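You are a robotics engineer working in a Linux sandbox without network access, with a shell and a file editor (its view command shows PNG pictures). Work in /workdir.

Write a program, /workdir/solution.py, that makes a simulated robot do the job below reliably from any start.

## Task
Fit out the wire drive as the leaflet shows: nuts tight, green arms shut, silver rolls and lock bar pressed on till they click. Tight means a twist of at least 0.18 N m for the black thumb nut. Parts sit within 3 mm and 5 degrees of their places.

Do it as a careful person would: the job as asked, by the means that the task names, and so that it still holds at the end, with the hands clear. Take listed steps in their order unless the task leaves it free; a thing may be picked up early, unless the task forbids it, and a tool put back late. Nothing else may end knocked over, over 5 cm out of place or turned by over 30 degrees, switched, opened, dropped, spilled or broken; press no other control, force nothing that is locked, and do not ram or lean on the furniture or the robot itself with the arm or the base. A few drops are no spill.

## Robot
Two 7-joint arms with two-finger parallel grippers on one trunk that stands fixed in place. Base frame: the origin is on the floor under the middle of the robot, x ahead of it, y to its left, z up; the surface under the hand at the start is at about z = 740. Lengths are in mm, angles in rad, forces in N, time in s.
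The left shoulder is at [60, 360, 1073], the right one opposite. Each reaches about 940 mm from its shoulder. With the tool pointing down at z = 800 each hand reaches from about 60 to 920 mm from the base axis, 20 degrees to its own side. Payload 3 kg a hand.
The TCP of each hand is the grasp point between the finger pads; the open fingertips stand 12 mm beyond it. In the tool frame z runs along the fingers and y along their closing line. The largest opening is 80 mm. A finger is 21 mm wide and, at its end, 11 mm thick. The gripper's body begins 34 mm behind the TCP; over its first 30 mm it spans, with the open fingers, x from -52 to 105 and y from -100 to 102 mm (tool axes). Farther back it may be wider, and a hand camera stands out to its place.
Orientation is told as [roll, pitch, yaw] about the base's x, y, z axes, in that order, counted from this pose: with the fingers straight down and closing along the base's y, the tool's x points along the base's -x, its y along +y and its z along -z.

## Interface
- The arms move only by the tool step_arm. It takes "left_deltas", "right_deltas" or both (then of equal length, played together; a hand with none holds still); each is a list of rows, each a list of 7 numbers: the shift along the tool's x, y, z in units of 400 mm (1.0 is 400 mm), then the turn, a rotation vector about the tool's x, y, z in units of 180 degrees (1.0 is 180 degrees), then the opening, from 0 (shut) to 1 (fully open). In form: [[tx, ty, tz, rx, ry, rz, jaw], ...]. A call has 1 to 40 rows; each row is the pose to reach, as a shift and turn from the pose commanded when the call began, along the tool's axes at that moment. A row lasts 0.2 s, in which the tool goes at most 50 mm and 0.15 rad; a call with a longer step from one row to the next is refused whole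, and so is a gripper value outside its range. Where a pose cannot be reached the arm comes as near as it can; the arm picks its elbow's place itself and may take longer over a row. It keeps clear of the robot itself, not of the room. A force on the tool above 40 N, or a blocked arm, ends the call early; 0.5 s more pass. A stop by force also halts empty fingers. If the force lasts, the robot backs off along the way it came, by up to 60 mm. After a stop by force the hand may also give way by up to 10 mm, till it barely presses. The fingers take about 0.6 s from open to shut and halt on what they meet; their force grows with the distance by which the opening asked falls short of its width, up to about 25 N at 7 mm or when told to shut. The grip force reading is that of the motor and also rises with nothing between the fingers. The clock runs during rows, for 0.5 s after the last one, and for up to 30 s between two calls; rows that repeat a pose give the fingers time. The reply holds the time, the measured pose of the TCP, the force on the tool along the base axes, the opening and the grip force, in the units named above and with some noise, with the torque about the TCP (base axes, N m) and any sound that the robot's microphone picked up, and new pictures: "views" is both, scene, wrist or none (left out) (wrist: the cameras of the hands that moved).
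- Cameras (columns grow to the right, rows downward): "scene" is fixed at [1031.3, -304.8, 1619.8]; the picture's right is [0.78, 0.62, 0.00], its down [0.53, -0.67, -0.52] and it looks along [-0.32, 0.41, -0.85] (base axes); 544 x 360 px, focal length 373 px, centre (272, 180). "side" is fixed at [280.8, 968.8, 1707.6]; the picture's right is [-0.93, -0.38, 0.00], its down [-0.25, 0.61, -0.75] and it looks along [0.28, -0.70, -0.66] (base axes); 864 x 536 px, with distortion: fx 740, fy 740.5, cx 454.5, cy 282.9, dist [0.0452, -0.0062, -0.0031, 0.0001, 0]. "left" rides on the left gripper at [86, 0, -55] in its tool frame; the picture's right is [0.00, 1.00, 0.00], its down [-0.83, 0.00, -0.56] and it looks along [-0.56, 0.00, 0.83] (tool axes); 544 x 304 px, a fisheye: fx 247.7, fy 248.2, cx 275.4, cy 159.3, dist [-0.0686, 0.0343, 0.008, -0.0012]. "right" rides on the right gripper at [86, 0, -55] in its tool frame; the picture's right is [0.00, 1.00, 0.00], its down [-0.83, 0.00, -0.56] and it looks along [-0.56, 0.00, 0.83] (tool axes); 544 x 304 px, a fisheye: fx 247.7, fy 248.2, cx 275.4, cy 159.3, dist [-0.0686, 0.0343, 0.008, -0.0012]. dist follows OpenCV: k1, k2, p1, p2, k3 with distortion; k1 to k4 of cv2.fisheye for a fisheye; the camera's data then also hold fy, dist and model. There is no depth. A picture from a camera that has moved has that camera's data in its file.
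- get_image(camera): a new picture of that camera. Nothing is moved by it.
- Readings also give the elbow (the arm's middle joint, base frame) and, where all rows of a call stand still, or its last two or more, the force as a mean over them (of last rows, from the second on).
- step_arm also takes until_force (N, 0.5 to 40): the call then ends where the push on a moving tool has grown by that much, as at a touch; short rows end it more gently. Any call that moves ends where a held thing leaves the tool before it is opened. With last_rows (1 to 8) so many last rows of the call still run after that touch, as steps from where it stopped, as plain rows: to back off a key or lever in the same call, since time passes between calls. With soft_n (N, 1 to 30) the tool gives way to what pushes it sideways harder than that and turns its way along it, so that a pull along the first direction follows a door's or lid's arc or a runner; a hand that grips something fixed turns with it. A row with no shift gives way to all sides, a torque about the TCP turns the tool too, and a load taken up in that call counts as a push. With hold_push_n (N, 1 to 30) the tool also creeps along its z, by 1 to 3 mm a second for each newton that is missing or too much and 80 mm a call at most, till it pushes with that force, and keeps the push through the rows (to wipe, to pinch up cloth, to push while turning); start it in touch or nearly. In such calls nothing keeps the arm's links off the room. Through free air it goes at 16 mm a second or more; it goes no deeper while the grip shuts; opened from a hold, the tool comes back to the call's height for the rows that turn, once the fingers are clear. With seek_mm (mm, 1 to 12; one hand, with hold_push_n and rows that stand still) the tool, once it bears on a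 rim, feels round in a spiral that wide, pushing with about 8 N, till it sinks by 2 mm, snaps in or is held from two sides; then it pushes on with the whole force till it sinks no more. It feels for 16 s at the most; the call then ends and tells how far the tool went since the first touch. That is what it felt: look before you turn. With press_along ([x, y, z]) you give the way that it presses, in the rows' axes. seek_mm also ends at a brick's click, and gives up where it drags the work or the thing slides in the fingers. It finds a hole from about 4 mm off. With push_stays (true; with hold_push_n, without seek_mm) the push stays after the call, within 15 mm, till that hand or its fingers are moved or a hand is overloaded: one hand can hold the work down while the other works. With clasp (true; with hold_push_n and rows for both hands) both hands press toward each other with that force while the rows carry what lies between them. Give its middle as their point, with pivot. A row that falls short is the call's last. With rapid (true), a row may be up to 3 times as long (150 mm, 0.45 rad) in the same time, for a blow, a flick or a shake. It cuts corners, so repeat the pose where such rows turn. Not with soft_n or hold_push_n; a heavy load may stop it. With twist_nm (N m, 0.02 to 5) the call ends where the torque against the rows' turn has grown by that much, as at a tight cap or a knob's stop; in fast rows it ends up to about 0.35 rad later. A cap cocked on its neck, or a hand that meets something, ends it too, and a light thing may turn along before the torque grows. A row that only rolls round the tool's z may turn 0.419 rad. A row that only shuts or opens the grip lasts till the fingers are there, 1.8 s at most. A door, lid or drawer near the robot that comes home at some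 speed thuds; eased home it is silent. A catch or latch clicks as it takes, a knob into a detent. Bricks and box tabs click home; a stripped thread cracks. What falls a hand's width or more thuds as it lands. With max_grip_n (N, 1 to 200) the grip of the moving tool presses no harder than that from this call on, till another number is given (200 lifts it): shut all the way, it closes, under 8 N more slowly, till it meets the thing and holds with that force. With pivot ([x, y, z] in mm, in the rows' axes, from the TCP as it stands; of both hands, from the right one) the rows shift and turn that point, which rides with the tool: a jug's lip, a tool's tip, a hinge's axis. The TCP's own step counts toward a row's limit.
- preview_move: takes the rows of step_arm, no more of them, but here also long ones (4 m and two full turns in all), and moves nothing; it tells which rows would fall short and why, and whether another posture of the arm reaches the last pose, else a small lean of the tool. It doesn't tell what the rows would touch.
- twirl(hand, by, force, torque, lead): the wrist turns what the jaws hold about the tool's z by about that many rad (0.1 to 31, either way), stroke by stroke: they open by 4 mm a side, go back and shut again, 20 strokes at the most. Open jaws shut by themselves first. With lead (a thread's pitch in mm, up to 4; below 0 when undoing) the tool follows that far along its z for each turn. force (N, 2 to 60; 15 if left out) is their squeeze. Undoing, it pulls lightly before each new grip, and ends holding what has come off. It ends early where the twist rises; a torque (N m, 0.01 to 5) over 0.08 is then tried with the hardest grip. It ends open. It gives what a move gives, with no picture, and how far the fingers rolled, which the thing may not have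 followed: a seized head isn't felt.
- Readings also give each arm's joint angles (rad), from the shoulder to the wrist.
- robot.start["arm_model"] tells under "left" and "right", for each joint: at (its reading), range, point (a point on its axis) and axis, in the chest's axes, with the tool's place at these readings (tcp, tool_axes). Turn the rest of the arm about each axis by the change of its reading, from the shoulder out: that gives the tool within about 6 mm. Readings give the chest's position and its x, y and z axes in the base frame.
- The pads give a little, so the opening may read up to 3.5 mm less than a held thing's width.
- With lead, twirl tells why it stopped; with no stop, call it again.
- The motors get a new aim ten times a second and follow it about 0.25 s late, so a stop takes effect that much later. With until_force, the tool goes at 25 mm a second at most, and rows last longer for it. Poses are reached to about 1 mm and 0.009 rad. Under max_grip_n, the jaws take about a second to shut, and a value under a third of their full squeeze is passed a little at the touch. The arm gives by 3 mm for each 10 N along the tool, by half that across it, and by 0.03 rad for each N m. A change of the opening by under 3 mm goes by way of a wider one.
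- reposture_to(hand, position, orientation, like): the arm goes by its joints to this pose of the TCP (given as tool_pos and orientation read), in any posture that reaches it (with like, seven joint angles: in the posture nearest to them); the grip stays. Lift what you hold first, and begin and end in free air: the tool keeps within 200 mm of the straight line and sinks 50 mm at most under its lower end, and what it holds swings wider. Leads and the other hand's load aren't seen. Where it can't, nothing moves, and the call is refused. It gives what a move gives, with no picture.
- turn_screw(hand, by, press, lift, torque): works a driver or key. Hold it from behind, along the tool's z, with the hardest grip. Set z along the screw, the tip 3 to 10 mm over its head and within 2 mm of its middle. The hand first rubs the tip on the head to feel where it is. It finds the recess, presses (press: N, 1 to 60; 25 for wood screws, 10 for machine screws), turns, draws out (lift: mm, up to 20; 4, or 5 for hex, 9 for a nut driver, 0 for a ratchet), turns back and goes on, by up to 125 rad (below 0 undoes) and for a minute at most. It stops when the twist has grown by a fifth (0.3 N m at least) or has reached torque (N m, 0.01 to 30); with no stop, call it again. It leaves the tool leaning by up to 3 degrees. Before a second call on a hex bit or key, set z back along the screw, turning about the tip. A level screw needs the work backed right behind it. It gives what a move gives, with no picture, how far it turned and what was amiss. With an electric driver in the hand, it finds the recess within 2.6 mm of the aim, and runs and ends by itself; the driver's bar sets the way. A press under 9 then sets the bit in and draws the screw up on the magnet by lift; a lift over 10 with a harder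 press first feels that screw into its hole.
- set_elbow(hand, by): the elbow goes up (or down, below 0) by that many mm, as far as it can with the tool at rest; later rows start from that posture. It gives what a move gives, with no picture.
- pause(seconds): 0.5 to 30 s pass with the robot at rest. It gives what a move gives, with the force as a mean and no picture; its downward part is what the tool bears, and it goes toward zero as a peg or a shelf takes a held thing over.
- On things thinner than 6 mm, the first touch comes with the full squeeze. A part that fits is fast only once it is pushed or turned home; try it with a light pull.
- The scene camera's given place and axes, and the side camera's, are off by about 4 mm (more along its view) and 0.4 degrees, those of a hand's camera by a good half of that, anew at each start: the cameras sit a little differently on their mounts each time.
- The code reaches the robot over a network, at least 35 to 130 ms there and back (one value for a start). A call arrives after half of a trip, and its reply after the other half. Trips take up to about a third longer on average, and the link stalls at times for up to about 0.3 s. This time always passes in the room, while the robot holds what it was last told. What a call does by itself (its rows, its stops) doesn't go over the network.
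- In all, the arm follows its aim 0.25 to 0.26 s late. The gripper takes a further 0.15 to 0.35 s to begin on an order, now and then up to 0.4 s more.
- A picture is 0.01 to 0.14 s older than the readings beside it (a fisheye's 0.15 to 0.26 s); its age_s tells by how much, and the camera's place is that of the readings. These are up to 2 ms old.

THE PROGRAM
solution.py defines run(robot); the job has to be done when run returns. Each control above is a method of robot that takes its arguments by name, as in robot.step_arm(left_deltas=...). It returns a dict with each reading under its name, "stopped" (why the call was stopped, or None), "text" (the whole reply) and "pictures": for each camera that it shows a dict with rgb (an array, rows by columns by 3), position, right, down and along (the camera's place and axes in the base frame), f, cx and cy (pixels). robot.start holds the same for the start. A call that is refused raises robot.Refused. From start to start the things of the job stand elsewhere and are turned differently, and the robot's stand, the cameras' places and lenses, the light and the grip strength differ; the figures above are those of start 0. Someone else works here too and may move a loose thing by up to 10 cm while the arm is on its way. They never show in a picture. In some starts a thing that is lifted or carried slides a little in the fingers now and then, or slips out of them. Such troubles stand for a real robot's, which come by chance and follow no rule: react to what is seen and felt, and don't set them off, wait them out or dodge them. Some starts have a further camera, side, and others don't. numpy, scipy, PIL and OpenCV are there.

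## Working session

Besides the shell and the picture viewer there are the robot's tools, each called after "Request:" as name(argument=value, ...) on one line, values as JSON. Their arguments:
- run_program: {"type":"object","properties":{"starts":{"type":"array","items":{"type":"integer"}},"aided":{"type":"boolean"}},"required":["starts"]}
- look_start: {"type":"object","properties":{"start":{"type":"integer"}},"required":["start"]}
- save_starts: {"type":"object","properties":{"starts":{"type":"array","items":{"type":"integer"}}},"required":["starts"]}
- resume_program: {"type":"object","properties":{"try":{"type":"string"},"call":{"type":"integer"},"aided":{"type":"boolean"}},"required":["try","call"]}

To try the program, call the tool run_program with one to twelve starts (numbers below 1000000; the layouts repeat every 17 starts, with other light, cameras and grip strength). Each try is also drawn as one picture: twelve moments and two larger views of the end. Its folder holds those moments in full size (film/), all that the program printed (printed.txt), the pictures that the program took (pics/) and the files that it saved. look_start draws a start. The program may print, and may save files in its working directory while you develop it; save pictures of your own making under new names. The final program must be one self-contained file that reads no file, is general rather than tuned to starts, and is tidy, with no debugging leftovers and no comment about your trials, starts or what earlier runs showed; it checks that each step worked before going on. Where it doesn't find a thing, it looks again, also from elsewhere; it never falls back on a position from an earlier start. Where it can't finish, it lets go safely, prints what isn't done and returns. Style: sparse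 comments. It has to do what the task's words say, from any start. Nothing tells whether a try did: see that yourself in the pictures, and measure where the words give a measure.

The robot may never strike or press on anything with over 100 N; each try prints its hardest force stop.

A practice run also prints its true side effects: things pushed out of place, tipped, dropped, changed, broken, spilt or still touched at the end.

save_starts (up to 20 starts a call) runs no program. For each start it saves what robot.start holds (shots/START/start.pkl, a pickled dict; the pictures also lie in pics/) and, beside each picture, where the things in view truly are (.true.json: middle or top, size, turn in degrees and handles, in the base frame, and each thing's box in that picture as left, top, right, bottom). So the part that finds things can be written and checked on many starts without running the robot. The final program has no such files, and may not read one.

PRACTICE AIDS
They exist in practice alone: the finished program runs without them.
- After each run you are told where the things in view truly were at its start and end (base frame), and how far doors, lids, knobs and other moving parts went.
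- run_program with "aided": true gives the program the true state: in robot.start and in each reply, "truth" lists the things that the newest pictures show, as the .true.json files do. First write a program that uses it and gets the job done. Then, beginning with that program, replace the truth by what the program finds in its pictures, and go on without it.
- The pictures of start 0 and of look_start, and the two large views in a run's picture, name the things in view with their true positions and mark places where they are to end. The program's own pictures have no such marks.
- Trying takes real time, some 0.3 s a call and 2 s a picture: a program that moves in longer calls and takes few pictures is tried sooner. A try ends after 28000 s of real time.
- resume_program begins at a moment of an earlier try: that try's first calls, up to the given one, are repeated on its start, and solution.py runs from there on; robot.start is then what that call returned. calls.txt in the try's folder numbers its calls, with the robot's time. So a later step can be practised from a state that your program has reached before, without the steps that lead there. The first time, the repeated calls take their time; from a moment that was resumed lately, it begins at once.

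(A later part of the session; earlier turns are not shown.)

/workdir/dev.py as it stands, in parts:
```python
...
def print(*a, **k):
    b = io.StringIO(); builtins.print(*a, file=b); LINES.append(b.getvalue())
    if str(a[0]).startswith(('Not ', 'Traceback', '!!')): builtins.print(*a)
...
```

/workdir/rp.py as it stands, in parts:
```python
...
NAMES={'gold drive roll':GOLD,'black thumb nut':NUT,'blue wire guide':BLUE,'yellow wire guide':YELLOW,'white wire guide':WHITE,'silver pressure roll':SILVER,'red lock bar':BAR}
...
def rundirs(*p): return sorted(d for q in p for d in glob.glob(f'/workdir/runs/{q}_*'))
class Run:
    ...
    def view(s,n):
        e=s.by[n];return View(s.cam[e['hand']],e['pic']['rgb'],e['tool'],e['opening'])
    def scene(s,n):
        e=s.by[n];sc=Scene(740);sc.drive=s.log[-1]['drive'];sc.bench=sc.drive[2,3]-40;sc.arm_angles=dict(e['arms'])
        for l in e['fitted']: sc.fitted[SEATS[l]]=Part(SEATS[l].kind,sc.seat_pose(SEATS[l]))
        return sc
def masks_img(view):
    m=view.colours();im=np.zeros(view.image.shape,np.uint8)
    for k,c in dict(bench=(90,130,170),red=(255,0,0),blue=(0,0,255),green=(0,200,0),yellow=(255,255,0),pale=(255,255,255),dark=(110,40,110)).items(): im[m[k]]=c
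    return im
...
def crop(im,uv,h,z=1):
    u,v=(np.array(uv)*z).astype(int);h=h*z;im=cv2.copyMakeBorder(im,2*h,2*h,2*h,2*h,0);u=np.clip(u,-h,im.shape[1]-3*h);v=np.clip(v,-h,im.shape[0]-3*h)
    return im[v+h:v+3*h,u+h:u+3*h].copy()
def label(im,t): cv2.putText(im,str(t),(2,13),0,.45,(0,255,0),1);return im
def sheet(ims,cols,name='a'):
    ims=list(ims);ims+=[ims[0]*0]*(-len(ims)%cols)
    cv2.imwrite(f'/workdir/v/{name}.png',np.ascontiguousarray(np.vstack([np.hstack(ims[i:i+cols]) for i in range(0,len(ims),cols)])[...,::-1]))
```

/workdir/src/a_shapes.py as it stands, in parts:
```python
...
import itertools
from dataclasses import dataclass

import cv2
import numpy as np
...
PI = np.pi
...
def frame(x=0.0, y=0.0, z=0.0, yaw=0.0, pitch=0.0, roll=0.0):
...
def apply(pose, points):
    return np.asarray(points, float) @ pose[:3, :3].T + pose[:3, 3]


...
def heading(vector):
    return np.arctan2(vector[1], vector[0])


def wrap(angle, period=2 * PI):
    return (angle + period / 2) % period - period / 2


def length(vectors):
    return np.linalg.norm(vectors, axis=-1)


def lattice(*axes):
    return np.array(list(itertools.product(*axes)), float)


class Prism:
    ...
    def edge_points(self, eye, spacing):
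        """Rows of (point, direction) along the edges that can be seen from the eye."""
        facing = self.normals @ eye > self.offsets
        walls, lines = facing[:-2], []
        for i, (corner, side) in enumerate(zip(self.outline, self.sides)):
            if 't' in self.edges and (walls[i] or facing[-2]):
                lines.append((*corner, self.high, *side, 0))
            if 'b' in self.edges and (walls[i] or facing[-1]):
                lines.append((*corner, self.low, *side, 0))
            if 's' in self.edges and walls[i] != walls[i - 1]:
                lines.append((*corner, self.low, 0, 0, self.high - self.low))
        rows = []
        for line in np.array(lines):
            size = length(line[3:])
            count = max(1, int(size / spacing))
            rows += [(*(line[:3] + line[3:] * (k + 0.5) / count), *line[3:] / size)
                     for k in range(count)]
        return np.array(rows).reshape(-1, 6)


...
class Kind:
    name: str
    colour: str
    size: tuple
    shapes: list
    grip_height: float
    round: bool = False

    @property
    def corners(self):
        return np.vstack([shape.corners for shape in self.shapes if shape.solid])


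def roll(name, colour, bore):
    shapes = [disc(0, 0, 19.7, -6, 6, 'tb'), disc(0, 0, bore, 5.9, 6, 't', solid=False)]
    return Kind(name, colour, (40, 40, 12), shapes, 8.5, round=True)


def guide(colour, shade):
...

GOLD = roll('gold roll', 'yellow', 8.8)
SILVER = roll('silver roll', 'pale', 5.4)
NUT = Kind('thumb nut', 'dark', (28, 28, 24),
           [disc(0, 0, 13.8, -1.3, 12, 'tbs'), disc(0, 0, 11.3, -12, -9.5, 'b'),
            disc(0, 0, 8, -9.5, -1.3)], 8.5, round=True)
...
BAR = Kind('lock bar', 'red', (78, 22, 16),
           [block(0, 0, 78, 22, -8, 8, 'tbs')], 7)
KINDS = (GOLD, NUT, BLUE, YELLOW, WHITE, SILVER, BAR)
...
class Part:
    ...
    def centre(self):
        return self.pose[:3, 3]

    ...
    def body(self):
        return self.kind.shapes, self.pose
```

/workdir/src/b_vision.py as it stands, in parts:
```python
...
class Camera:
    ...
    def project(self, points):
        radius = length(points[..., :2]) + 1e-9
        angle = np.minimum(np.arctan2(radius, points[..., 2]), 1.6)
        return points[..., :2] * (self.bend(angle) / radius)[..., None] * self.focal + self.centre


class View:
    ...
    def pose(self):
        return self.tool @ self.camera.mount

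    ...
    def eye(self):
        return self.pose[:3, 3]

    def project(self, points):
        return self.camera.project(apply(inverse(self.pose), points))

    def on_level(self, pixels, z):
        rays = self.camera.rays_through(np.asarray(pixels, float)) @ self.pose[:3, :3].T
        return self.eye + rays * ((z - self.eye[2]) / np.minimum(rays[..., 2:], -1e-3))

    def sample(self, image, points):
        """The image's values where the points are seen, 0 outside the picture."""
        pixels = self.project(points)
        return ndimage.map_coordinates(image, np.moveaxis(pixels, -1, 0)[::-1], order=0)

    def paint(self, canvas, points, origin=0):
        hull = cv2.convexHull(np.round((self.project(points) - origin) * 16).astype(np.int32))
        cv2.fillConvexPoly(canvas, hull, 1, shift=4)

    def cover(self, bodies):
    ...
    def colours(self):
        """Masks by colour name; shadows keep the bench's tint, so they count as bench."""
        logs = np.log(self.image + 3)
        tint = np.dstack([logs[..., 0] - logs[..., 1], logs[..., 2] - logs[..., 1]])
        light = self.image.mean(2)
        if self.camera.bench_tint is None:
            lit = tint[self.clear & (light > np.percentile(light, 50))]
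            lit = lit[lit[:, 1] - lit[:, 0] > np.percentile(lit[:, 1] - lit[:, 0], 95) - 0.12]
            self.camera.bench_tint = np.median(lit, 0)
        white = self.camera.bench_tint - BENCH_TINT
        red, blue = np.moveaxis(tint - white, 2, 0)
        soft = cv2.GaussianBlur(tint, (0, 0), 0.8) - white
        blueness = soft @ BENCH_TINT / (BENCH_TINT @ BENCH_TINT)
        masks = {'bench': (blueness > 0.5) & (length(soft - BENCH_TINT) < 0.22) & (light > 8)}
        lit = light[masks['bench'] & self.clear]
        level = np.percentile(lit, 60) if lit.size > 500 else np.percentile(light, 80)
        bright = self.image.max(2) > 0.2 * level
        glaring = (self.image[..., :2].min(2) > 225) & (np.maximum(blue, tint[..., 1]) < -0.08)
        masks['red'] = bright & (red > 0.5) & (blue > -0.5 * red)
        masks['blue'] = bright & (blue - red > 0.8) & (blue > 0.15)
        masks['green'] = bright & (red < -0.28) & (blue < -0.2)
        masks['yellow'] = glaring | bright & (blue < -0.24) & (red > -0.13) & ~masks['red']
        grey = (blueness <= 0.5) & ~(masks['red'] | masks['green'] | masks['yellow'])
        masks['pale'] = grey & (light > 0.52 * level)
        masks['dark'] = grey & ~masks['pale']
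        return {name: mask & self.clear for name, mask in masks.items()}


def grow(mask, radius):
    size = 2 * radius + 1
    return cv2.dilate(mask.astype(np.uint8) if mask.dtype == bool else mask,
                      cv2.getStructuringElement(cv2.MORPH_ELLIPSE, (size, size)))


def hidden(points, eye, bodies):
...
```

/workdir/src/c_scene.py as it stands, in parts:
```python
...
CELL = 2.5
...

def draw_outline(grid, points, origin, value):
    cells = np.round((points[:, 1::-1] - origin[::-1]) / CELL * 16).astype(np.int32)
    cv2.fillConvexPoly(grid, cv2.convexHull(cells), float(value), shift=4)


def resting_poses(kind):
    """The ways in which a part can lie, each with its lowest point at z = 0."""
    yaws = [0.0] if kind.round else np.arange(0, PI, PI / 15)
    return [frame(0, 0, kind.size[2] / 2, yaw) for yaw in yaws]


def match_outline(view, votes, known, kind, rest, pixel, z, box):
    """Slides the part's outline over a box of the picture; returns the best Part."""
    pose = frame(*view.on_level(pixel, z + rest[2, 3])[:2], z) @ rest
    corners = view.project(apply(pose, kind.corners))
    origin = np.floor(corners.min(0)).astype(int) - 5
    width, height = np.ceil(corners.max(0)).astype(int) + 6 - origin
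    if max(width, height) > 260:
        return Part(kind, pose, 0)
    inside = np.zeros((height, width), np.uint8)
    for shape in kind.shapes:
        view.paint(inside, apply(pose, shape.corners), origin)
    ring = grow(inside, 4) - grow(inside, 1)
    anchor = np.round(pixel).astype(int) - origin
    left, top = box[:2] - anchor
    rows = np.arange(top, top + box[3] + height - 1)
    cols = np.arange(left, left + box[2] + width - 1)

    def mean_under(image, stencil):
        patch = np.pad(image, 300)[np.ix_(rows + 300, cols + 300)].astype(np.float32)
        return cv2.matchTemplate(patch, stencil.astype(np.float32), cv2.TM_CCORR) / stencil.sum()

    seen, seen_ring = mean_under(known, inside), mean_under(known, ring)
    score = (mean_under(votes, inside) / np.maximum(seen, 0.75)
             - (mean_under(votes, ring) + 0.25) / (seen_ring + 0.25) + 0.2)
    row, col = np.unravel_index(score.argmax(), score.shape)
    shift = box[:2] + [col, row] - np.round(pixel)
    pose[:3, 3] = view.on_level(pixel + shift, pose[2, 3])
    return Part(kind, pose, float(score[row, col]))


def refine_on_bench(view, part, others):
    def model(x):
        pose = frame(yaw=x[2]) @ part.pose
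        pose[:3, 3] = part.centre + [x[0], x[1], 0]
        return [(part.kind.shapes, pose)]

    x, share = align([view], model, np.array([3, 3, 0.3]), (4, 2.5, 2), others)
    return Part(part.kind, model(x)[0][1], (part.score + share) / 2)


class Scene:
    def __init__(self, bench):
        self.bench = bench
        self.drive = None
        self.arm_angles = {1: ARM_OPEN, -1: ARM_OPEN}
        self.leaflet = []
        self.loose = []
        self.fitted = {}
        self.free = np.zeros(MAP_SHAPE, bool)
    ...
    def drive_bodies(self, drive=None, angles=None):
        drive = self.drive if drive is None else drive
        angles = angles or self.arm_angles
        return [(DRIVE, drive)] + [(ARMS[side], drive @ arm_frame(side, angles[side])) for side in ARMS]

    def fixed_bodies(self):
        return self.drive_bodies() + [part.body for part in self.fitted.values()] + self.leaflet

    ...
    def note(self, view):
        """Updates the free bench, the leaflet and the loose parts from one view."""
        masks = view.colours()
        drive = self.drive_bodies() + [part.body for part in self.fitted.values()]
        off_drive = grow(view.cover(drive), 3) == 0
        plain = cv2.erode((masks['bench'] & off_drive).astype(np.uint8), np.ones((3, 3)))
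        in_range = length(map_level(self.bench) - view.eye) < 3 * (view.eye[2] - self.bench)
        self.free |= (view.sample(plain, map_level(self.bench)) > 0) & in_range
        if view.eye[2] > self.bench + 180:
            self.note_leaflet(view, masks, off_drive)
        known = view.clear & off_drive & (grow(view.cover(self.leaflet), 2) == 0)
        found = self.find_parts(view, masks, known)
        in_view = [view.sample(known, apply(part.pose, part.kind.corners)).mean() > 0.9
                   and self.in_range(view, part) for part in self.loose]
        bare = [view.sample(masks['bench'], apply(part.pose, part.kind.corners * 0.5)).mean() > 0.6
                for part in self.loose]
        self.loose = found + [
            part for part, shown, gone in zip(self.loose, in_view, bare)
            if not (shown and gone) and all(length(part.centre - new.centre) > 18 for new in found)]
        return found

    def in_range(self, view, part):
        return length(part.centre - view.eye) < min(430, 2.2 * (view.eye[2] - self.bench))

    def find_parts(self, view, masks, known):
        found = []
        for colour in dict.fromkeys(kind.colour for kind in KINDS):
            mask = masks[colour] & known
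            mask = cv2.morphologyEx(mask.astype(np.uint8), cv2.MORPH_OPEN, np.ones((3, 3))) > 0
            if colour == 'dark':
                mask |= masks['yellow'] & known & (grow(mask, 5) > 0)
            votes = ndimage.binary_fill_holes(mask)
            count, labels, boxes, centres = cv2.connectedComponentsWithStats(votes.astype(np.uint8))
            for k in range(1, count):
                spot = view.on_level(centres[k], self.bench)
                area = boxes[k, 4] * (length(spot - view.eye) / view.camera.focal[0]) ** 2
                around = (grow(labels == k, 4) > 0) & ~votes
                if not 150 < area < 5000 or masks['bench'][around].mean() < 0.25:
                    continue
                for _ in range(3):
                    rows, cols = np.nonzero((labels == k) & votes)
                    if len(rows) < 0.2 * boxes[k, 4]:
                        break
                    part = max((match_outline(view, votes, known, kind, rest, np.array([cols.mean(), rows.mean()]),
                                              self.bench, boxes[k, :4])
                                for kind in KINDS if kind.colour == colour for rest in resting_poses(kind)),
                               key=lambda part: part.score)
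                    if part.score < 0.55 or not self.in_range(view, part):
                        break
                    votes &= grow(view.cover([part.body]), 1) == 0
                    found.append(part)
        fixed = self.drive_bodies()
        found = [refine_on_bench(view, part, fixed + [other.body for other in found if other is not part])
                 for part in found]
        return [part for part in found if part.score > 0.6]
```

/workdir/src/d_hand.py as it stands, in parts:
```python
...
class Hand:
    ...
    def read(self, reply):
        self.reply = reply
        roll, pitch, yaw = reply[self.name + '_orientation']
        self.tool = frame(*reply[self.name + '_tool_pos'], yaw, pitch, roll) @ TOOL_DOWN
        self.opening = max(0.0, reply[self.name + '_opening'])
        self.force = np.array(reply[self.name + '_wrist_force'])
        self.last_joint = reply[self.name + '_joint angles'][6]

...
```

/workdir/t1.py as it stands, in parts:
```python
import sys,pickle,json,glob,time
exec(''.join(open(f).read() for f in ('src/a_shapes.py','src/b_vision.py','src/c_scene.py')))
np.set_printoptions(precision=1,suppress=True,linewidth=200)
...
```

View /workdir/v/a.png

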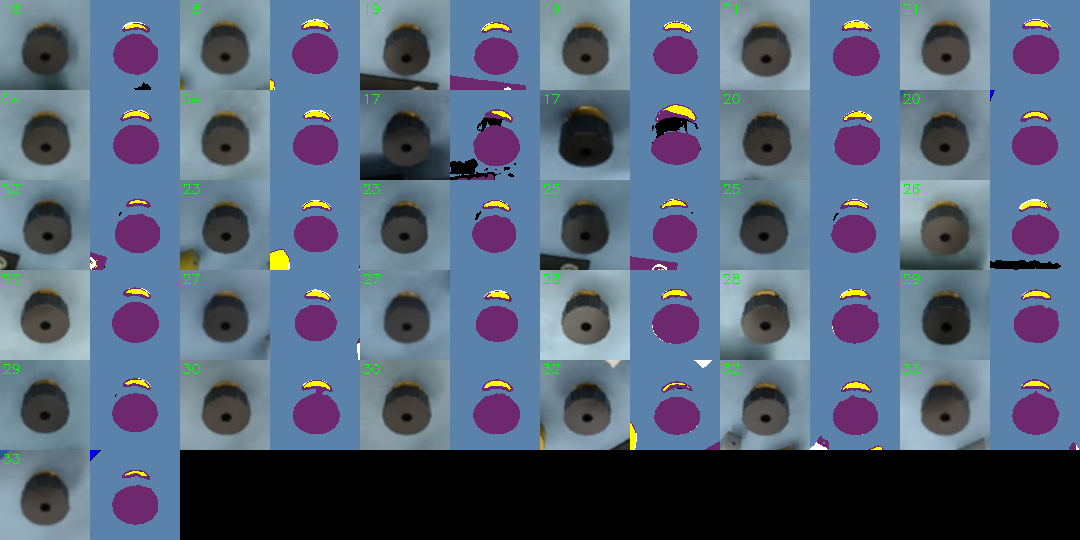

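```bash
cd /workdir && python3 - <<'E'
s=open('src/c_scene.py').read()
s=s.replace("""    ring = grow(inside, 4) - grow(inside, 1)
""","""    ring = grow(inside, 4) - grow(inside, 1)
    if kind is NUT:
        # Its wall mirrors the bench, so only its top shows black.
        top = kind.shapes[0].corners
        inside[:] = 0
        view.paint(inside, apply(pose, top[top[:, 2] > 0]), origin)
""")
s=s.replace("""            if colour == 'dark':
                mask |= masks['yellow'] & known & (grow(mask, 5) > 0)
""","")
s=s.replace("""    left, top = box[:2] - anchor
    rows = np.arange(top, top + box[3] + height - 1)
    cols = np.arange(left, left + box[2] + width - 1)
""","""    first = box[:2] - anchor
    rows = first[1] + np.arange(box[3] + height - 1)
    cols = first[0] + np.arange(box[2] + width - 1)
""")
open('src/c_scene.py','w').write(s)
E
cat > t5.py <<'E'
from rp import *
from multiprocessing import Pool
def one(d):
    R=Run(d);out=[];sc=R.scene(R.log[0]['n'])
    for e in R.log:
        if e['load']: continue
        s2=R.scene(e['n']);sc.fitted=s2.fitted;sc.arm_angles=s2.arm_angles
        v=R.view(e['n']);found=sc.note(v)
        T=[t for t in e['truth'] if t['name'] in NAMES and t['centre'][2]<770]
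        hov=e['ctx'].startswith('hover') or 'fetch>look' in e['where']
        used=[]
        for p in found:
            c=[t for t in T if NAMES[t['name']] is p.kind and length(p.centre-t['centre'])<12]
            if not c: out.append(('FP',d,e['n'],p.kind.name,p.centre,p.score,v.project(p.centre),hov));continue
            used.append(c[0])
            ey=0 if p.kind.round else np.degrees(wrap(heading(p.pose[:3,0])-np.radians(c[0]['yaw']),PI))
            near=hov and length(p.centre-e['tool'][:3,3])<100
            out.append(('OK',d,e['n'],p.kind.name,p.centre-c[0]['centre'],p.score,v.project(p.centre),near,ey))
        for t in T:
            if any(t is u for u in used): continue
            p=Part(NAMES[t['name']],frame(*t['centre'],np.radians(t['yaw'])))
            P=apply(p.pose,p.kind.corners)
            if sc.in_range(v,p) and v.sample(v.clear,P).all() and not hidden(P,v.eye,sc.fixed_bodies()).any():
                out.append(('MISS',d,e['n'],p.kind.name,p.centre,0,v.project(p.centre),hov and length(p.centre-e['tool'][:3,3])<100))
    return out
if __name__=='__main__':
    O=sum(Pool(2).map(one,rundirs(*sys.argv[1:])),[])
    pickle.dump(O,open('O.pkl','wb'))
    for k in KINDS:
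        for near in (0,1):
            ok=[o for o in O if o[0]=='OK' and o[3]==k.name and o[7]==near]
            if not ok: continue
            E=np.array([length(o[4][:2]) for o in ok]);Y=np.abs([o[8] for o in ok]);S=[o[5] for o in ok]
            print(f"{k.name:13s} {'hover' if near else 'far  '} n{len(ok):4d} miss {sum(o[0]=='MISS' and o[3]==k.name and o[7]==near for o in O):3d} err50/95/max {np.percentile(E,[50,95,100])} yaw {np.percentile(Y,[50,95,100])} score {np.percentile(S,[0,5,50])}", '' if near else 'FP %d'%sum(o[0]=='FP' and o[3]==k.name for o in O))
E
cat > t6.py <<'E'
from rp import *
O=pickle.load(open('O.pkl','rb'))
sel=[o for o in O if eval(sys.argv[1])];print(len(sel))
sel=sel[::max(1,-(-len(sel)//48))]
ims=[];R=None
for o in sel:
    if R is None or R.dir!=o[1]: R=Run(o[1])
    v=R.view(o[2]);uv=o[6]
    a=crop((255*(v.image/255)**.7).astype(np.uint8),uv,45);b=crop(masks_img(v),uv,45)
    im=label(np.hstack([a,b]),f"{o[1].split('start')[1]}#{o[2]} {o[3][:4]} {o[5]:.2f}");cv2.drawMarker(im,(135,45),(0,255,0),0,7);ims.append(im)
sheet(ims,6)
E
time python3 t5.py 016 017 && python3 t6.py "o[0]=='FP'"
```

```text
gold roll     far   n 344 miss  16 err50/95/max [0.64 1.41 2.64] yaw [0. 0. 0.] score [0.78 0.86 0.94] FP 1
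gold roll     hover n  32 miss   1 err50/95/max [0.5  1.05 1.16] yaw [0. 0. 0.] score [0.94 0.95 0.96] 
thumb nut     far   n 298 miss  14 err50/95/max [0.64 1.56 2.93] yaw [0. 0. 0.] score [0.69 0.76 0.9 ] FP 0
thumb nut     hover n  45 miss   0 err50/95/max [0.54 1.07 1.54] yaw [0. 0. 0.] score [0.8  0.83 0.91] 
blue guide    far   n 118 miss   2 err50/95/max [0.78 2.66 9.84] yaw [ 1.94 12.44 70.66] score [0.64 0.74 0.87] FP 0
blue guide    hover n  25 miss   0 err50/95/max [0.72 1.36 1.8 ] yaw [ 0.47  2.61 15.03] score [0.66 0.77 0.89] 
yellow guide  far   n 139 miss   0 err50/95/max [0.8  3.03 7.49] yaw [ 2.38 11.41 52.87] score [0.66 0.76 0.9 ] FP 34
yellow guide  hover n  31 miss   0 err50/95/max [0.87 3.14 3.9 ] yaw [ 0.94 12.76 36.42] score [0.61 0.69 0.85] 
white guide   far   n 124 miss  16 err50/95/max [ 0.79  8.01 11.76] yaw [ 1.67 48.   84.25] score [0.61 0.66 0.83] FP 28
white guide   hover n  27 miss   0 err50/95/max [0.64 2.48 6.93] yaw [ 0.63 14.79 33.13] score [0.63 0.71 0.85] 
silver roll   far   n 218 miss   8 err50/95/max [0.7  1.61 9.15] yaw [0. 0. 0.] score [0.6  0.81 0.91] FP 15
silver roll   hover n  32 miss   0 err50/95/max [0.55 1.11 6.2 ] yaw [0. 0. 0.] score [0.85 0.87 0.91] 
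lock bar      far   n 122 miss   3 err50/95/max [ 0.73  1.96 10.57] yaw [0.31 1.09 7.41] score [0.71 0.81 0.93] FP 3
lock bar      hover n  15 miss   0 err50/95/max [ 6.03  9.06 10.89] yaw [0.41 0.49 0.5 ] score [0.67 0.7  0.81] 
81
real	2m58.431s
user	5m44.106s
sys	0m5.664s
```

View /workdir/v/a.png

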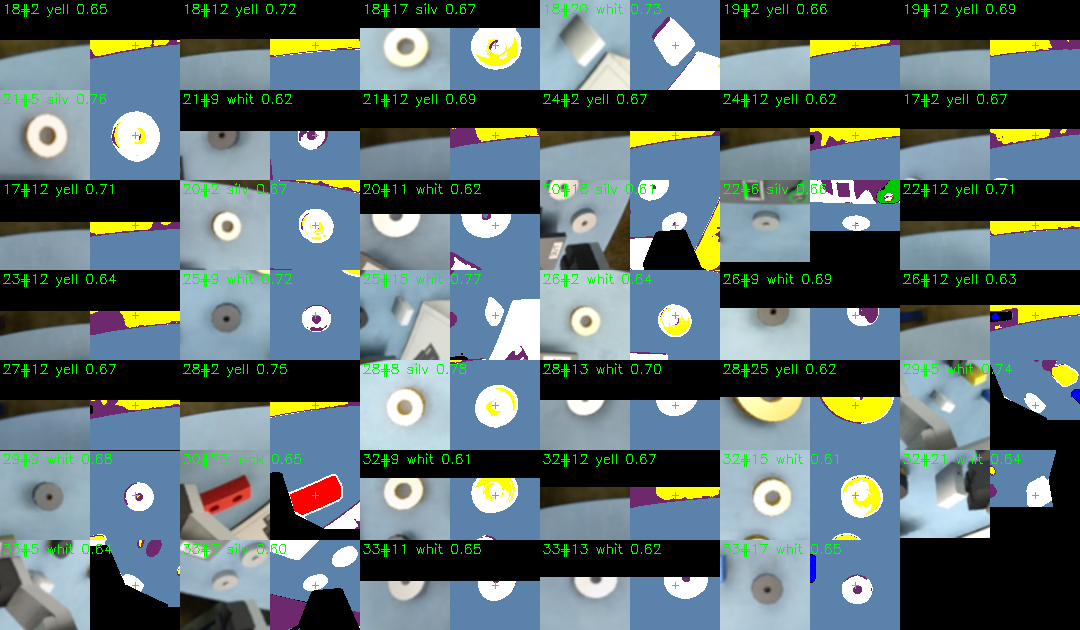

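```bash
cd /workdir && python3 - <<'E'
s=open('src/c_scene.py').read()
a=s.index("def draw_outline");b=s.index("def resting_poses")
s=s[:a]+'''def draw_outline(grid, points, origin, value=1, cell=CELL):
    cells = np.round((points[:, 1::-1] - origin[::-1]) / cell * 16).astype(np.int32)
    cv2.fillConvexPoly(grid, cv2.convexHull(cells), float(value), shift=4)


'''+s[b:]
a=s.index("def match_outline");b=s.index("def refine_on_bench")
s=s[:a]+'''def match_outline(view, votes, known, kind, rests, pixels):
    """Slides a part, as seen from straight above, over a blob; returns the best match.

    Walls take on the bench's colour, so the top face counts most.
    """
    top = apply(rests[0], kind.corners)[:, 2].max()
    spots = view.on_level(pixels, top)[:, :2]
    middle = spots.mean(0)
    slant = (view.eye[:2] - middle) / (view.eye[2] - top)
    half = int(max(kind.size) * 0.55 + max(kind.size) * min(length(slant), 2.5) + 8)
    low, high = spots.min(0) - half, spots.max(0) + half + 1
    points = np.dstack(np.meshgrid(*map(np.arange, low, high), top, indexing='ij'))
    votes, known = view.sample(votes * known, points), view.sample(known.astype(np.float32), points)
    best = Part(kind, rests[0], 0)
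    for rest in rests:
        corners = apply(rest, kind.corners)
        depth = top - corners[:, 2:]
        flat = corners[:, :2] + (view.eye[:2] - middle - corners[:, :2]) * depth / (view.eye[2] - top + depth)
        face, whole = np.zeros((2, 2 * half + 1, 2 * half + 1), np.uint8)
        draw_outline(face, flat[depth[:, 0] < 5], np.full(2, -half), cell=1)
        draw_outline(whole, flat, np.full(2, -half), cell=1)
        inside, ring = face + 0.25 * (whole - face), grow(whole, 4) - grow(whole, 1)
        hits, seen, spill, seen_ring = (
            cv2.matchTemplate(image, np.float32(stencil / stencil.sum()), cv2.TM_CCORR)
            for stencil in (inside, ring) for image in (votes, known))
        score = hits / np.maximum(seen, 0.5) - 1.5 * spill / (seen_ring + 0.1) - 0.2 * (1 - seen)
        cell = np.unravel_index(score.argmax(), score.shape)
        if score[cell] > best.score:
            best = Part(kind, frame(*(low + half + cell)) @ rest, float(score[cell]))
    return best


'''+s[b:]
a=s.index("    def find_parts")
s=s[:a]+'''    def find_parts(self, view, masks, known):
        glare = masks['pale'] & (view.camera.rays @ view.pose[2, :3] < -0.96)
        solid = {colour: cv2.morphologyEx(mask.astype(np.uint8), cv2.MORPH_OPEN, np.ones((3, 3))) > 0
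                 for colour, mask in masks.items()}
        matches = []
        for kind in KINDS:
            mask = solid[kind.colour] | glare if kind in (GOLD, NUT) else solid[kind.colour]
            mask = ndimage.binary_fill_holes(mask & known)
            votes = np.float32(mask - 0.05 * (glare & mask) * (kind.colour != 'pale'))
            labels, count = ndimage.label(mask)
            for blob in (labels == k + 1 for k in range(count)):
                matches += self.match_blob(view, votes, known, kind, blob, masks['bench'])
        found = []
        refined = [refine_on_bench(view, part, self.drive_bodies()) for part in matches]
        for part in sorted(refined, key=lambda part: -part.score):
            if part.score > 0.55 and not any(part.overlaps(other) for other in found):
                found.append(part)
        return [part for part in found if self.shows(view, part, known)]

    def match_blob(self, view, votes, known, kind, blob, bench):
        """Matches for a blob of one colour, which may be made of up to three parts."""
        for _ in range(3):
            pixels = np.argwhere(blob)[:, ::-1]
            if len(pixels) < 25:
                return
            spot = view.on_level(pixels.mean(0), self.bench + kind.size[2])
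            area = len(pixels) * (length(spot - view.eye) / view.camera.focal[0]) ** 2
            if not (0.3 * kind.size[0] * kind.size[1] < area < 5000 and self.in_range(view, spot)
                    and bench[(grow(blob, 4) > 0) & ~blob].mean() > 0.2):
                return
            rests = [frame(z=self.bench) @ rest for rest in resting_poses(kind)]
            part = match_outline(view, votes, known, kind, rests, pixels)
            if part.score < 0.5:
                return
            yield part
            blob = blob & (grow(view.cover([part.body]), 2) == 0)

    def shows(self, view, part, known):
        """Whether enough of the part is in the picture to tell what and where it is."""
        points = apply(part.pose, part.kind.corners * 1.15)
        return (view.sample(view.camera.in_lens, points).all() and self.in_range(view, part.centre)
                and view.sample(known, apply(part.pose, part.kind.filling)).mean() > 0.7)
'''
s=s.replace('''    def in_range(self, view, part):
        return length(part.centre - view.eye) <''','''    def in_range(self, view, point):
        return length(point - view.eye) <''')
a=s.index("        in_view = [view.sample(known");b=s.index("    def in_range")
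s=s[:a]+'''        kept = []
        for old in self.loose:
            top = apply(old.pose, old.kind.filling)
            top = top[top[:, 2] > top[:, 2].max() - 1]
            if not (self.shows(view, old, known) and view.sample(masks['bench'], top).mean() > 0.6):
                kept.append(old)
        self.loose = []
        for part in sorted(found + kept, key=lambda part: -part.score):
            if not any(part.overlaps(other) for other in self.loose):
                self.loose.append(part)
        return found

'''+s[b:]
open('src/c_scene.py','w').write(s)
s=open('src/a_shapes.py').read()
s=s.replace('''        return np.vstack([shape.corners for shape in self.shapes if shape.solid])
''','''        return np.vstack([shape.corners for shape in self.shapes if shape.solid])

    @cached_property
    def filling(self):
        """Points all through the part."""
        points = lattice(*(np.linspace(-size / 2, size / 2, int(size / 4) + 2) for size in self.size))
        return points[length(points[:, :2]) < self.size[0] / 2 + 1] if self.round else points
''').replace("    @property\n    def corners","    @cached_property\n    def corners").replace("from dataclasses import dataclass\n","from dataclasses import dataclass\nfrom functools import cached_property\n")
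s=s.replace('''        return self.kind.shapes, self.pose
''','''        return self.kind.shapes, self.pose

    def overlaps(self, other):
        return length(self.centre - other.centre) < 0.4 * (self.kind.size[0] + other.kind.size[0]) - 2 * (BAR in (self.kind, other.kind)) * 7
''')
open('src/a_shapes.py','w').write(s)
E
sed -i 's/sc.in_range(v,p)/sc.in_range(v,p.centre)/; s/v.sample(v.clear,P).all()/v.sample(v.clear,apply(p.pose,p.kind.corners*1.2)).all()/' t5.py
time python3 t5.py 016 && python3 t6.py "o[0]!='OK' or length(o[4])>3 or abs(o[8])>15"
```

```text
gold roll     far   n  79 miss   3 err50/95/max [0.74 1.52 2.  ] yaw [0. 0. 0.] score [0.81 0.88 0.97] FP 0
gold roll     hover n   7 miss   0 err50/95/max [0.65 0.8  0.81] yaw [0. 0. 0.] score [0.96 0.96 0.97] 
thumb nut     far   n  68 miss   1 err50/95/max [0.57 1.46 2.14] yaw [0. 0. 0.] score [0.67 0.72 0.82] FP 0
thumb nut     hover n  10 miss   0 err50/95/max [0.45 0.95 1.03] yaw [0. 0. 0.] score [0.81 0.81 0.83] 
blue guide    far   n  21 miss   0 err50/95/max [0.79 1.7  1.76] yaw [2.38 4.13 7.76] score [0.81 0.83 0.88] FP 2
blue guide    hover n   5 miss   0 err50/95/max [0.36 7.74 9.45] yaw [ 0.46 19.34 24.04] score [0.59 0.64 0.87] 
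yellow guide  far   n  37 miss   0 err50/95/max [0.69 2.02 9.98] yaw [ 2.66  5.63 55.62] score [0.62 0.84 0.92] FP 8
yellow guide  hover n   6 miss   0 err50/95/max [0.75 1.65 1.79] yaw [0.51 3.27 4.06] score [0.77 0.79 0.88] 
white guide   far   n  33 miss   1 err50/95/max [0.73 2.26 5.25] yaw [ 0.72 19.96 51.52] score [0.75 0.81 0.91] FP 4
white guide   hover n   7 miss   0 err50/95/max [0.5  1.37 1.56] yaw [0.85 2.39 2.67] score [0.84 0.84 0.85] 
silver roll   far   n  50 miss   1 err50/95/max [0.66 1.55 2.94] yaw [0. 0. 0.] score [0.83 0.91 0.95] FP 5
silver roll   hover n   7 miss   0 err50/95/max [0.51 0.71 0.73] yaw [0. 0. 0.] score [0.9  0.91 0.94] 
lock bar      far   n  27 miss   0 err50/95/max [0.6  1.41 1.51] yaw [0.22 0.72 0.78] score [0.82 0.86 0.94] FP 0
lock bar      hover n   4 miss   0 err50/95/max [0.53 0.78 0.78] yaw [0.36 0.44 0.44] score [0.92 0.92 0.94] 
29
real	1m35.213s
user	3m3.576s
sys	0m1.852s
```

View /workdir/v/a.png

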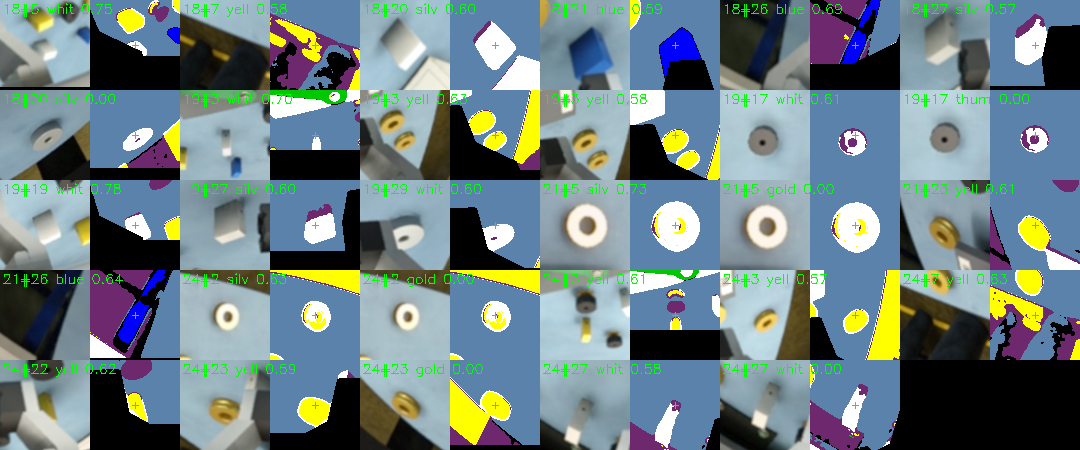

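```bash
cd /workdir && cat > t7.py <<'E'
from rp import *
import cProfile,pstats
_r=refine_on_bench
import rp
def dbg(view,part,others):
    q=_r(view,part,others);print('   ',part.kind.name,part.centre,'%.2f'%part.score,'->',q.centre,'%.2f'%q.score,'down %.3f'%((view.eye-q.centre)[2]/length(view.eye-q.centre)));return q
rp.refine_on_bench=dbg
for s,n in [(21,5),(24,2),(19,17)]:
    R=Run(s);sc=R.scene(n);v=R.view(n);print(s,n)
    pr=cProfile.Profile();pr.enable();sc.note(v);pr.disable()
pstats.Stats(pr).sort_stats('cumtime').print_stats(14)
E
python3 t7.py | cut -c1-150
```

```text
21 5
    gold roll [649.89 344.39 745.7 ] 0.94 -> [650.18 345.04 745.7 ] 0.97 down 0.603
    gold roll [795.78 282.47 745.7 ] 0.66 -> [792.96 286.23 745.7 ] 0.64 down 0.604
    thumb nut [671.07 233.13 751.7 ] 0.76 -> [671.6  235.35 751.7 ] 0.83 down 0.749
    thumb nut [728.26 329.65 751.7 ] 0.65 -> [729.29 331.8  751.7 ] 0.77 down 0.583
    blue guide [738.82 426.89 756.7 ] 0.89 -> [739.48 428.26 756.7 ] 0.94 down 0.471
    yellow guide [650.24 324.79 756.7 ] 0.57 -> [652.06 325.45 756.7 ] 0.55 down 0.609
    yellow guide [784.84 267.35 756.7 ] 0.91 -> [785.68 269.06 756.7 ] 0.95 down 0.609
    white guide [ 617.92 -136.97  756.7 ] 0.58 -> [ 618.84 -137.13  756.7 ] 0.49 down 0.746
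    white guide [ 689.48 -242.2   756.7 ] 0.55 -> [ 688.44 -241.5   756.7 ] 0.49 down 0.573
    silver roll [614.8  128.54 745.7 ] 0.61 -> [616.33 125.88 745.7 ] 0.73 down 0.949
    silver roll [ 614.92 -147.21  745.7 ] 0.94 -> [ 614.88 -147.06  745.7 ] 0.97 down 0.746
    silver roll [ 698.01 -263.21  745.7 ] 0.90 -> [ 697.66 -262.67  745.7 ] 0.95 down 0.565
    lock bar [ 795.52 -129.03  747.7 ] 0.86 -> [ 796.4  -129.13  747.7 ] 0.93 down 0.652
24 2
    gold roll [678.02 221.15 745.34] 0.96 -> [677.87 221.32 745.34] 0.97 down 0.862
    thumb nut [796.37 228.62 751.34] 0.75 -> [798.96 230.19 751.34] 0.81 down 0.736
    yellow guide [532.87   5.84 756.34] 0.60 -> [535.09   5.9  756.34] 0.64 down 0.969
    yellow guide [533.87   4.84 756.34] 0.61 -> [535.67   4.63 756.34] 0.68 down 0.968
    yellow guide [533.87   4.84 756.34] 0.60 -> [535.67   4.63 756.34] 0.68 down 0.968
    white guide [579.08 281.01 756.34] 0.53 -> [579.95 280.6  756.34] 0.55 down 0.836
    white guide [ 679.39 -225.9   756.34] 0.57 -> [ 677.85 -225.25  756.34] 0.55 down 0.679
    white guide [746.34 248.18 756.34] 0.86 -> [746.87 248.23 756.34] 0.92 down 0.769
    silver roll [582.95 286.78 745.34] 0.53 -> [589.52 282.33 745.34] 0.63 down 0.841
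    silver roll [ 597.79 -152.27  745.34] 0.95 -> [ 597.94 -151.4   745.34] 0.96 down 0.801
    silver roll [753.49 256.22 745.34] 0.61 -> [749.98 256.77 745.34] 0.62 down 0.770
19 17
    gold roll [600.4  343.44 746.14] 0.96 -> [599.94 343.7  746.14] 0.98 down 0.782
    gold roll [915.07 287.64 746.14] 0.68 -> [914.94 288.67 746.14] 0.56 down 0.818
    gold roll [629.51 270.39 746.14] 0.96 -> [628.64 270.03 746.14] 0.98 down 0.768
    thumb nut [743.4  221.31 752.14] 0.71 -> [743.1  222.06 752.14] 0.82 down 0.794
    blue guide [838.07 357.46 757.14] 0.90 -> [839.37 357.09 757.14] 0.90 down 0.959
    yellow guide [909.59 291.71 757.14] 0.93 -> [910.63 292.04 757.14] 0.94 down 0.814
    white guide [761.95 325.48 757.14] 0.62 -> [763.3  326.8  757.14] 0.61 down 0.952
    white guide [823.2  265.96 757.14] 0.93 -> [823.24 265.57 757.14] 0.95 down 0.858
    white guide [880.39 122.35 757.14] 0.57 -> [880.85 123.66 757.14] 0.50 down 0.622
    white guide [880.63 116.35 757.14] 0.56 -> [882.18 116.35 757.14] 0.51 down 0.612
    white guide [881.41 113.35 757.14] 0.54 -> [882.62 112.83 757.14] 0.50 down 0.608
    silver roll [824.03 259.14 746.14] 0.54 -> [822.56 259.29 746.14] 0.41 down 0.860
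         290813 function calls (290455 primitive calls) in 2.928 seconds

   Ordered by: cumulative time
   List reduced from 434 to 14 due to restriction <14>

   ncalls  tottime  percall  cumtime  percall filename:lineno(function)
        1    0.003    0.003    2.928    2.928 <string>:625(note)
        1    0.011    0.011    2.750    2.750 <string>:652(find_parts)
       57    0.007    0.000    1.547    0.027 <string>:671(match_blob)
       15    0.056    0.004    1.461    0.097 <string>:487(match_outline)
      705    0.039    0.000    1.133    0.002 <string>:509(<genexpr>)
       12    0.000    0.000    1.090    0.091 /workdir/t7.py:5(dbg)
       12    0.000    0.000    1.081    0.090 <string>:519(refine_on_bench)
       12    0.003    0.000    1.080    0.090 <string>:426(align)
      564    1.068    0.002    1.068    0.002 {matchTemplate}

<string>:83: RuntimeWarning: invalid value encountered in divide
```

```bash
cd /workdir && python3 - <<'E'
s=open('src/c_scene.py').read()
a=s.index("    def find_parts");b=s.index("    def shows")
s=s[:a]+'''    def find_parts(self, view, masks, known):
        matches = []
        for kind in KINDS:
            mask = cv2.morphologyEx(np.uint8(masks[kind.colour] & known), cv2.MORPH_OPEN, np.ones((3, 3)))
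            votes = ndimage.binary_fill_holes(mask)
            labels, count = ndimage.label(votes)
            for blob in (labels == k + 1 for k in range(count)):
                matches += self.match_blob(view, np.float32(votes), known, kind, blob, masks['bench'])
        refined = [refine_on_bench(view, part, self.drive_bodies()) for part in matches
                   if not any(other.score > part.score + 0.1 and other.overlaps(part) for other in matches)]
        return [part for part in best_apart(refined) if part.score > 0.68 and self.shows(view, part, known)]

    def match_blob(self, view, votes, known, kind, blob, bench):
        """Matches for a blob of one colour, which may be made of up to three parts."""
        for _ in range(3):
            pixels = np.argwhere(blob)[:, ::-1]
            if len(pixels) < 25:
                return
            spot = view.on_level(pixels.mean(0), self.bench)
            area = len(pixels) * (length(spot - view.eye) / view.camera.focal[0]) ** 2
            if not (0.3 * kind.size[0] * kind.size[1] < area < 5000 and self.in_range(view, spot, 1.15)
                    and bench[(grow(blob, 4) > 0) & ~blob].mean() > 0.2):
                return
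            rests = [frame(z=self.bench) @ rest for rest in resting_poses(kind)]
            part = match_outline(view, votes, known, kind, rests, pixels)
            if part.score < 0.55:
                return
            yield part
            blob = blob & (grow(view.cover([part.body]), 2) == 0)

'''+s[b:]
s=s.replace('''    def in_range(self, view, point):
        return length(point - view.eye) < min''','''    def in_range(self, view, point, stretch=1.0):
        return length(point - view.eye) < stretch * min''')
s=s.replace('''        self.loose = []
        for part in sorted(found + kept, key=lambda part: -part.score):
            if not any(part.overlaps(other) for other in self.loose):
                self.loose.append(part)
''','''        self.loose = best_apart(found + kept)
''')
s=s.replace('''class Scene:''','''def best_apart(parts):
    """Of parts that claim the same place, keeps the best match."""
    kept = []
    for part in sorted(parts, key=lambda part: -part.score):
        if not any(part.overlaps(other) for other in kept):
            kept.append(part)
    return kept


class Scene:''')
s=s.replace("face + 0.25 * (whole - face)","face + 0.15 * (whole - face)").replace("np.arange(0, PI, PI / 15)","np.arange(0, PI, PI / 12)")
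open('src/c_scene.py','w').write(s)
s=open('src/b_vision.py').read()
a=s.index("        glaring =");b=s.index("        return {name: mask & self.clear")
s=s[:a]+'''        masks['red'] = bright & (red > 0.5) & (blue > -0.5 * red)
        masks['blue'] = bright & (blue - red > 0.8) & (blue > 0.15)
        masks['green'] = bright & (red < -0.28) & (blue < -0.2)
        masks['yellow'] = bright & (blue < -0.24) & (red > -0.13) & ~masks['red']
        masks['grey'] = (blueness <= 0.5) & ~(masks['red'] | masks['green'] | masks['yellow'])
        masks['pale'] = masks['grey'] & (light > 0.52 * level)
        glare = masks['pale'] & (self.image[..., :2].min(2) > min(215, 1.25 * level))
        creamy = (self.image[..., :2].min(2) > 225) & (np.maximum(blue, tint[..., 1]) < -0.08)
        masks['gold'] = ndimage.binary_propagation(masks['yellow'] | creamy, mask=glare)
'''+s[b:]
open('src/b_vision.py','w').write(s)
s=open('src/a_shapes.py').read()
s=s.replace("roll('gold roll', 'yellow', 8.8)","roll('gold roll', 'gold', 8.8)").replace("Kind('thumb nut', 'dark'","Kind('thumb nut', 'grey'")
a=s.index("    def overlaps")
s=s[:a]+'''    def overlaps(self, other):
        gaps = apply(self.pose, self.kind.filling[::2])[:, :2] - other.centre[:2]
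        return length(gaps).min() < 0.4 * other.kind.size[1]
'''
s=s.replace("""            size = length(line[3:])
""","""            size = length(line[3:])
""")
open('src/a_shapes.py','w').write(s)
s=open('rp.py').read()
s=s.replace("yellow=(255,255,0),pale=(255,255,255),dark=(110,40,110)","grey=(110,40,110),pale=(255,255,255),gold=(255,160,0),yellow=(255,255,0)")
open('rp.py','w').write(s)
E
grep -n "" solution.py | sed -n 83p; cat src/*.py | sed -n 83p
time python3 t5.py 016 017 2>&1 | grep -v Warn && python3 t6.py "o[0]!='OK' or length(o[4])>3 or abs(o[8])>15"
```

```text
83:        self.normals = np.vstack([walls, [0, 0, 1], [0, 0, -1]])
        walls /= length(walls)[:, None]
gold roll     far   n 330 miss   2 err50/95/max [0.63 1.37 2.  ] yaw [0. 0. 0.] score [0.86 0.92 0.97] FP 1
gold roll     hover n  32 miss   1 err50/95/max [0.51 1.05 1.16] yaw [0. 0. 0.] score [0.96 0.96 0.97] 
thumb nut     far   n 290 miss   2 err50/95/max [0.64 1.58 2.14] yaw [0. 0. 0.] score [0.68 0.75 0.85] FP 10
thumb nut     hover n  45 miss   0 err50/95/max [0.53 1.04 1.53] yaw [0. 0. 0.] score [0.72 0.79 0.85] 
blue guide    far   n 109 miss   1 err50/95/max [0.73 1.73 2.34] yaw [1.48 4.48 8.2 ] score [0.8  0.83 0.91] FP 2
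blue guide    hover n  24 miss   0 err50/95/max [0.61 1.19 1.22] yaw [0.45 1.34 2.76] score [0.78 0.83 0.9 ] 
yellow guide  far   n 130 miss   2 err50/95/max [0.69 2.01 7.08] yaw [ 2.13  6.27 36.24] score [0.68 0.83 0.93] FP 1
yellow guide  hover n  29 miss   0 err50/95/max [0.77 2.91 9.48] yaw [ 1.    7.51 88.11] score [0.69 0.77 0.88] 
white guide   far   n 132 miss   6 err50/95/max [0.68 1.71 9.35] yaw [ 0.87  5.12 51.42] score [0.71 0.82 0.91] FP 5
white guide   hover n  28 miss   0 err50/95/max [0.56 1.74 6.08] yaw [0.79 4.65 8.26] score [0.71 0.79 0.88] 
silver roll   far   n 222 miss   1 err50/95/max [0.68 1.59 2.94] yaw [0. 0. 0.] score [0.86 0.92 0.96] FP 0
silver roll   hover n  33 miss   0 err50/95/max [0.53 1.08 6.22] yaw [0. 0. 0.] score [0.9  0.91 0.95] 
lock bar      far   n 116 miss   0 err50/95/max [0.75 1.79 2.75] yaw [0.34 1.07 2.38] score [0.82 0.88 0.95] FP 1
lock bar      hover n  15 miss   0 err50/95/max [0.6  1.04 1.18] yaw [0.43 0.49 0.5 ] score [0.84 0.86 0.95] 
48
real	5m57.473s
user	11m13.768s
sys	0m7.325s
```

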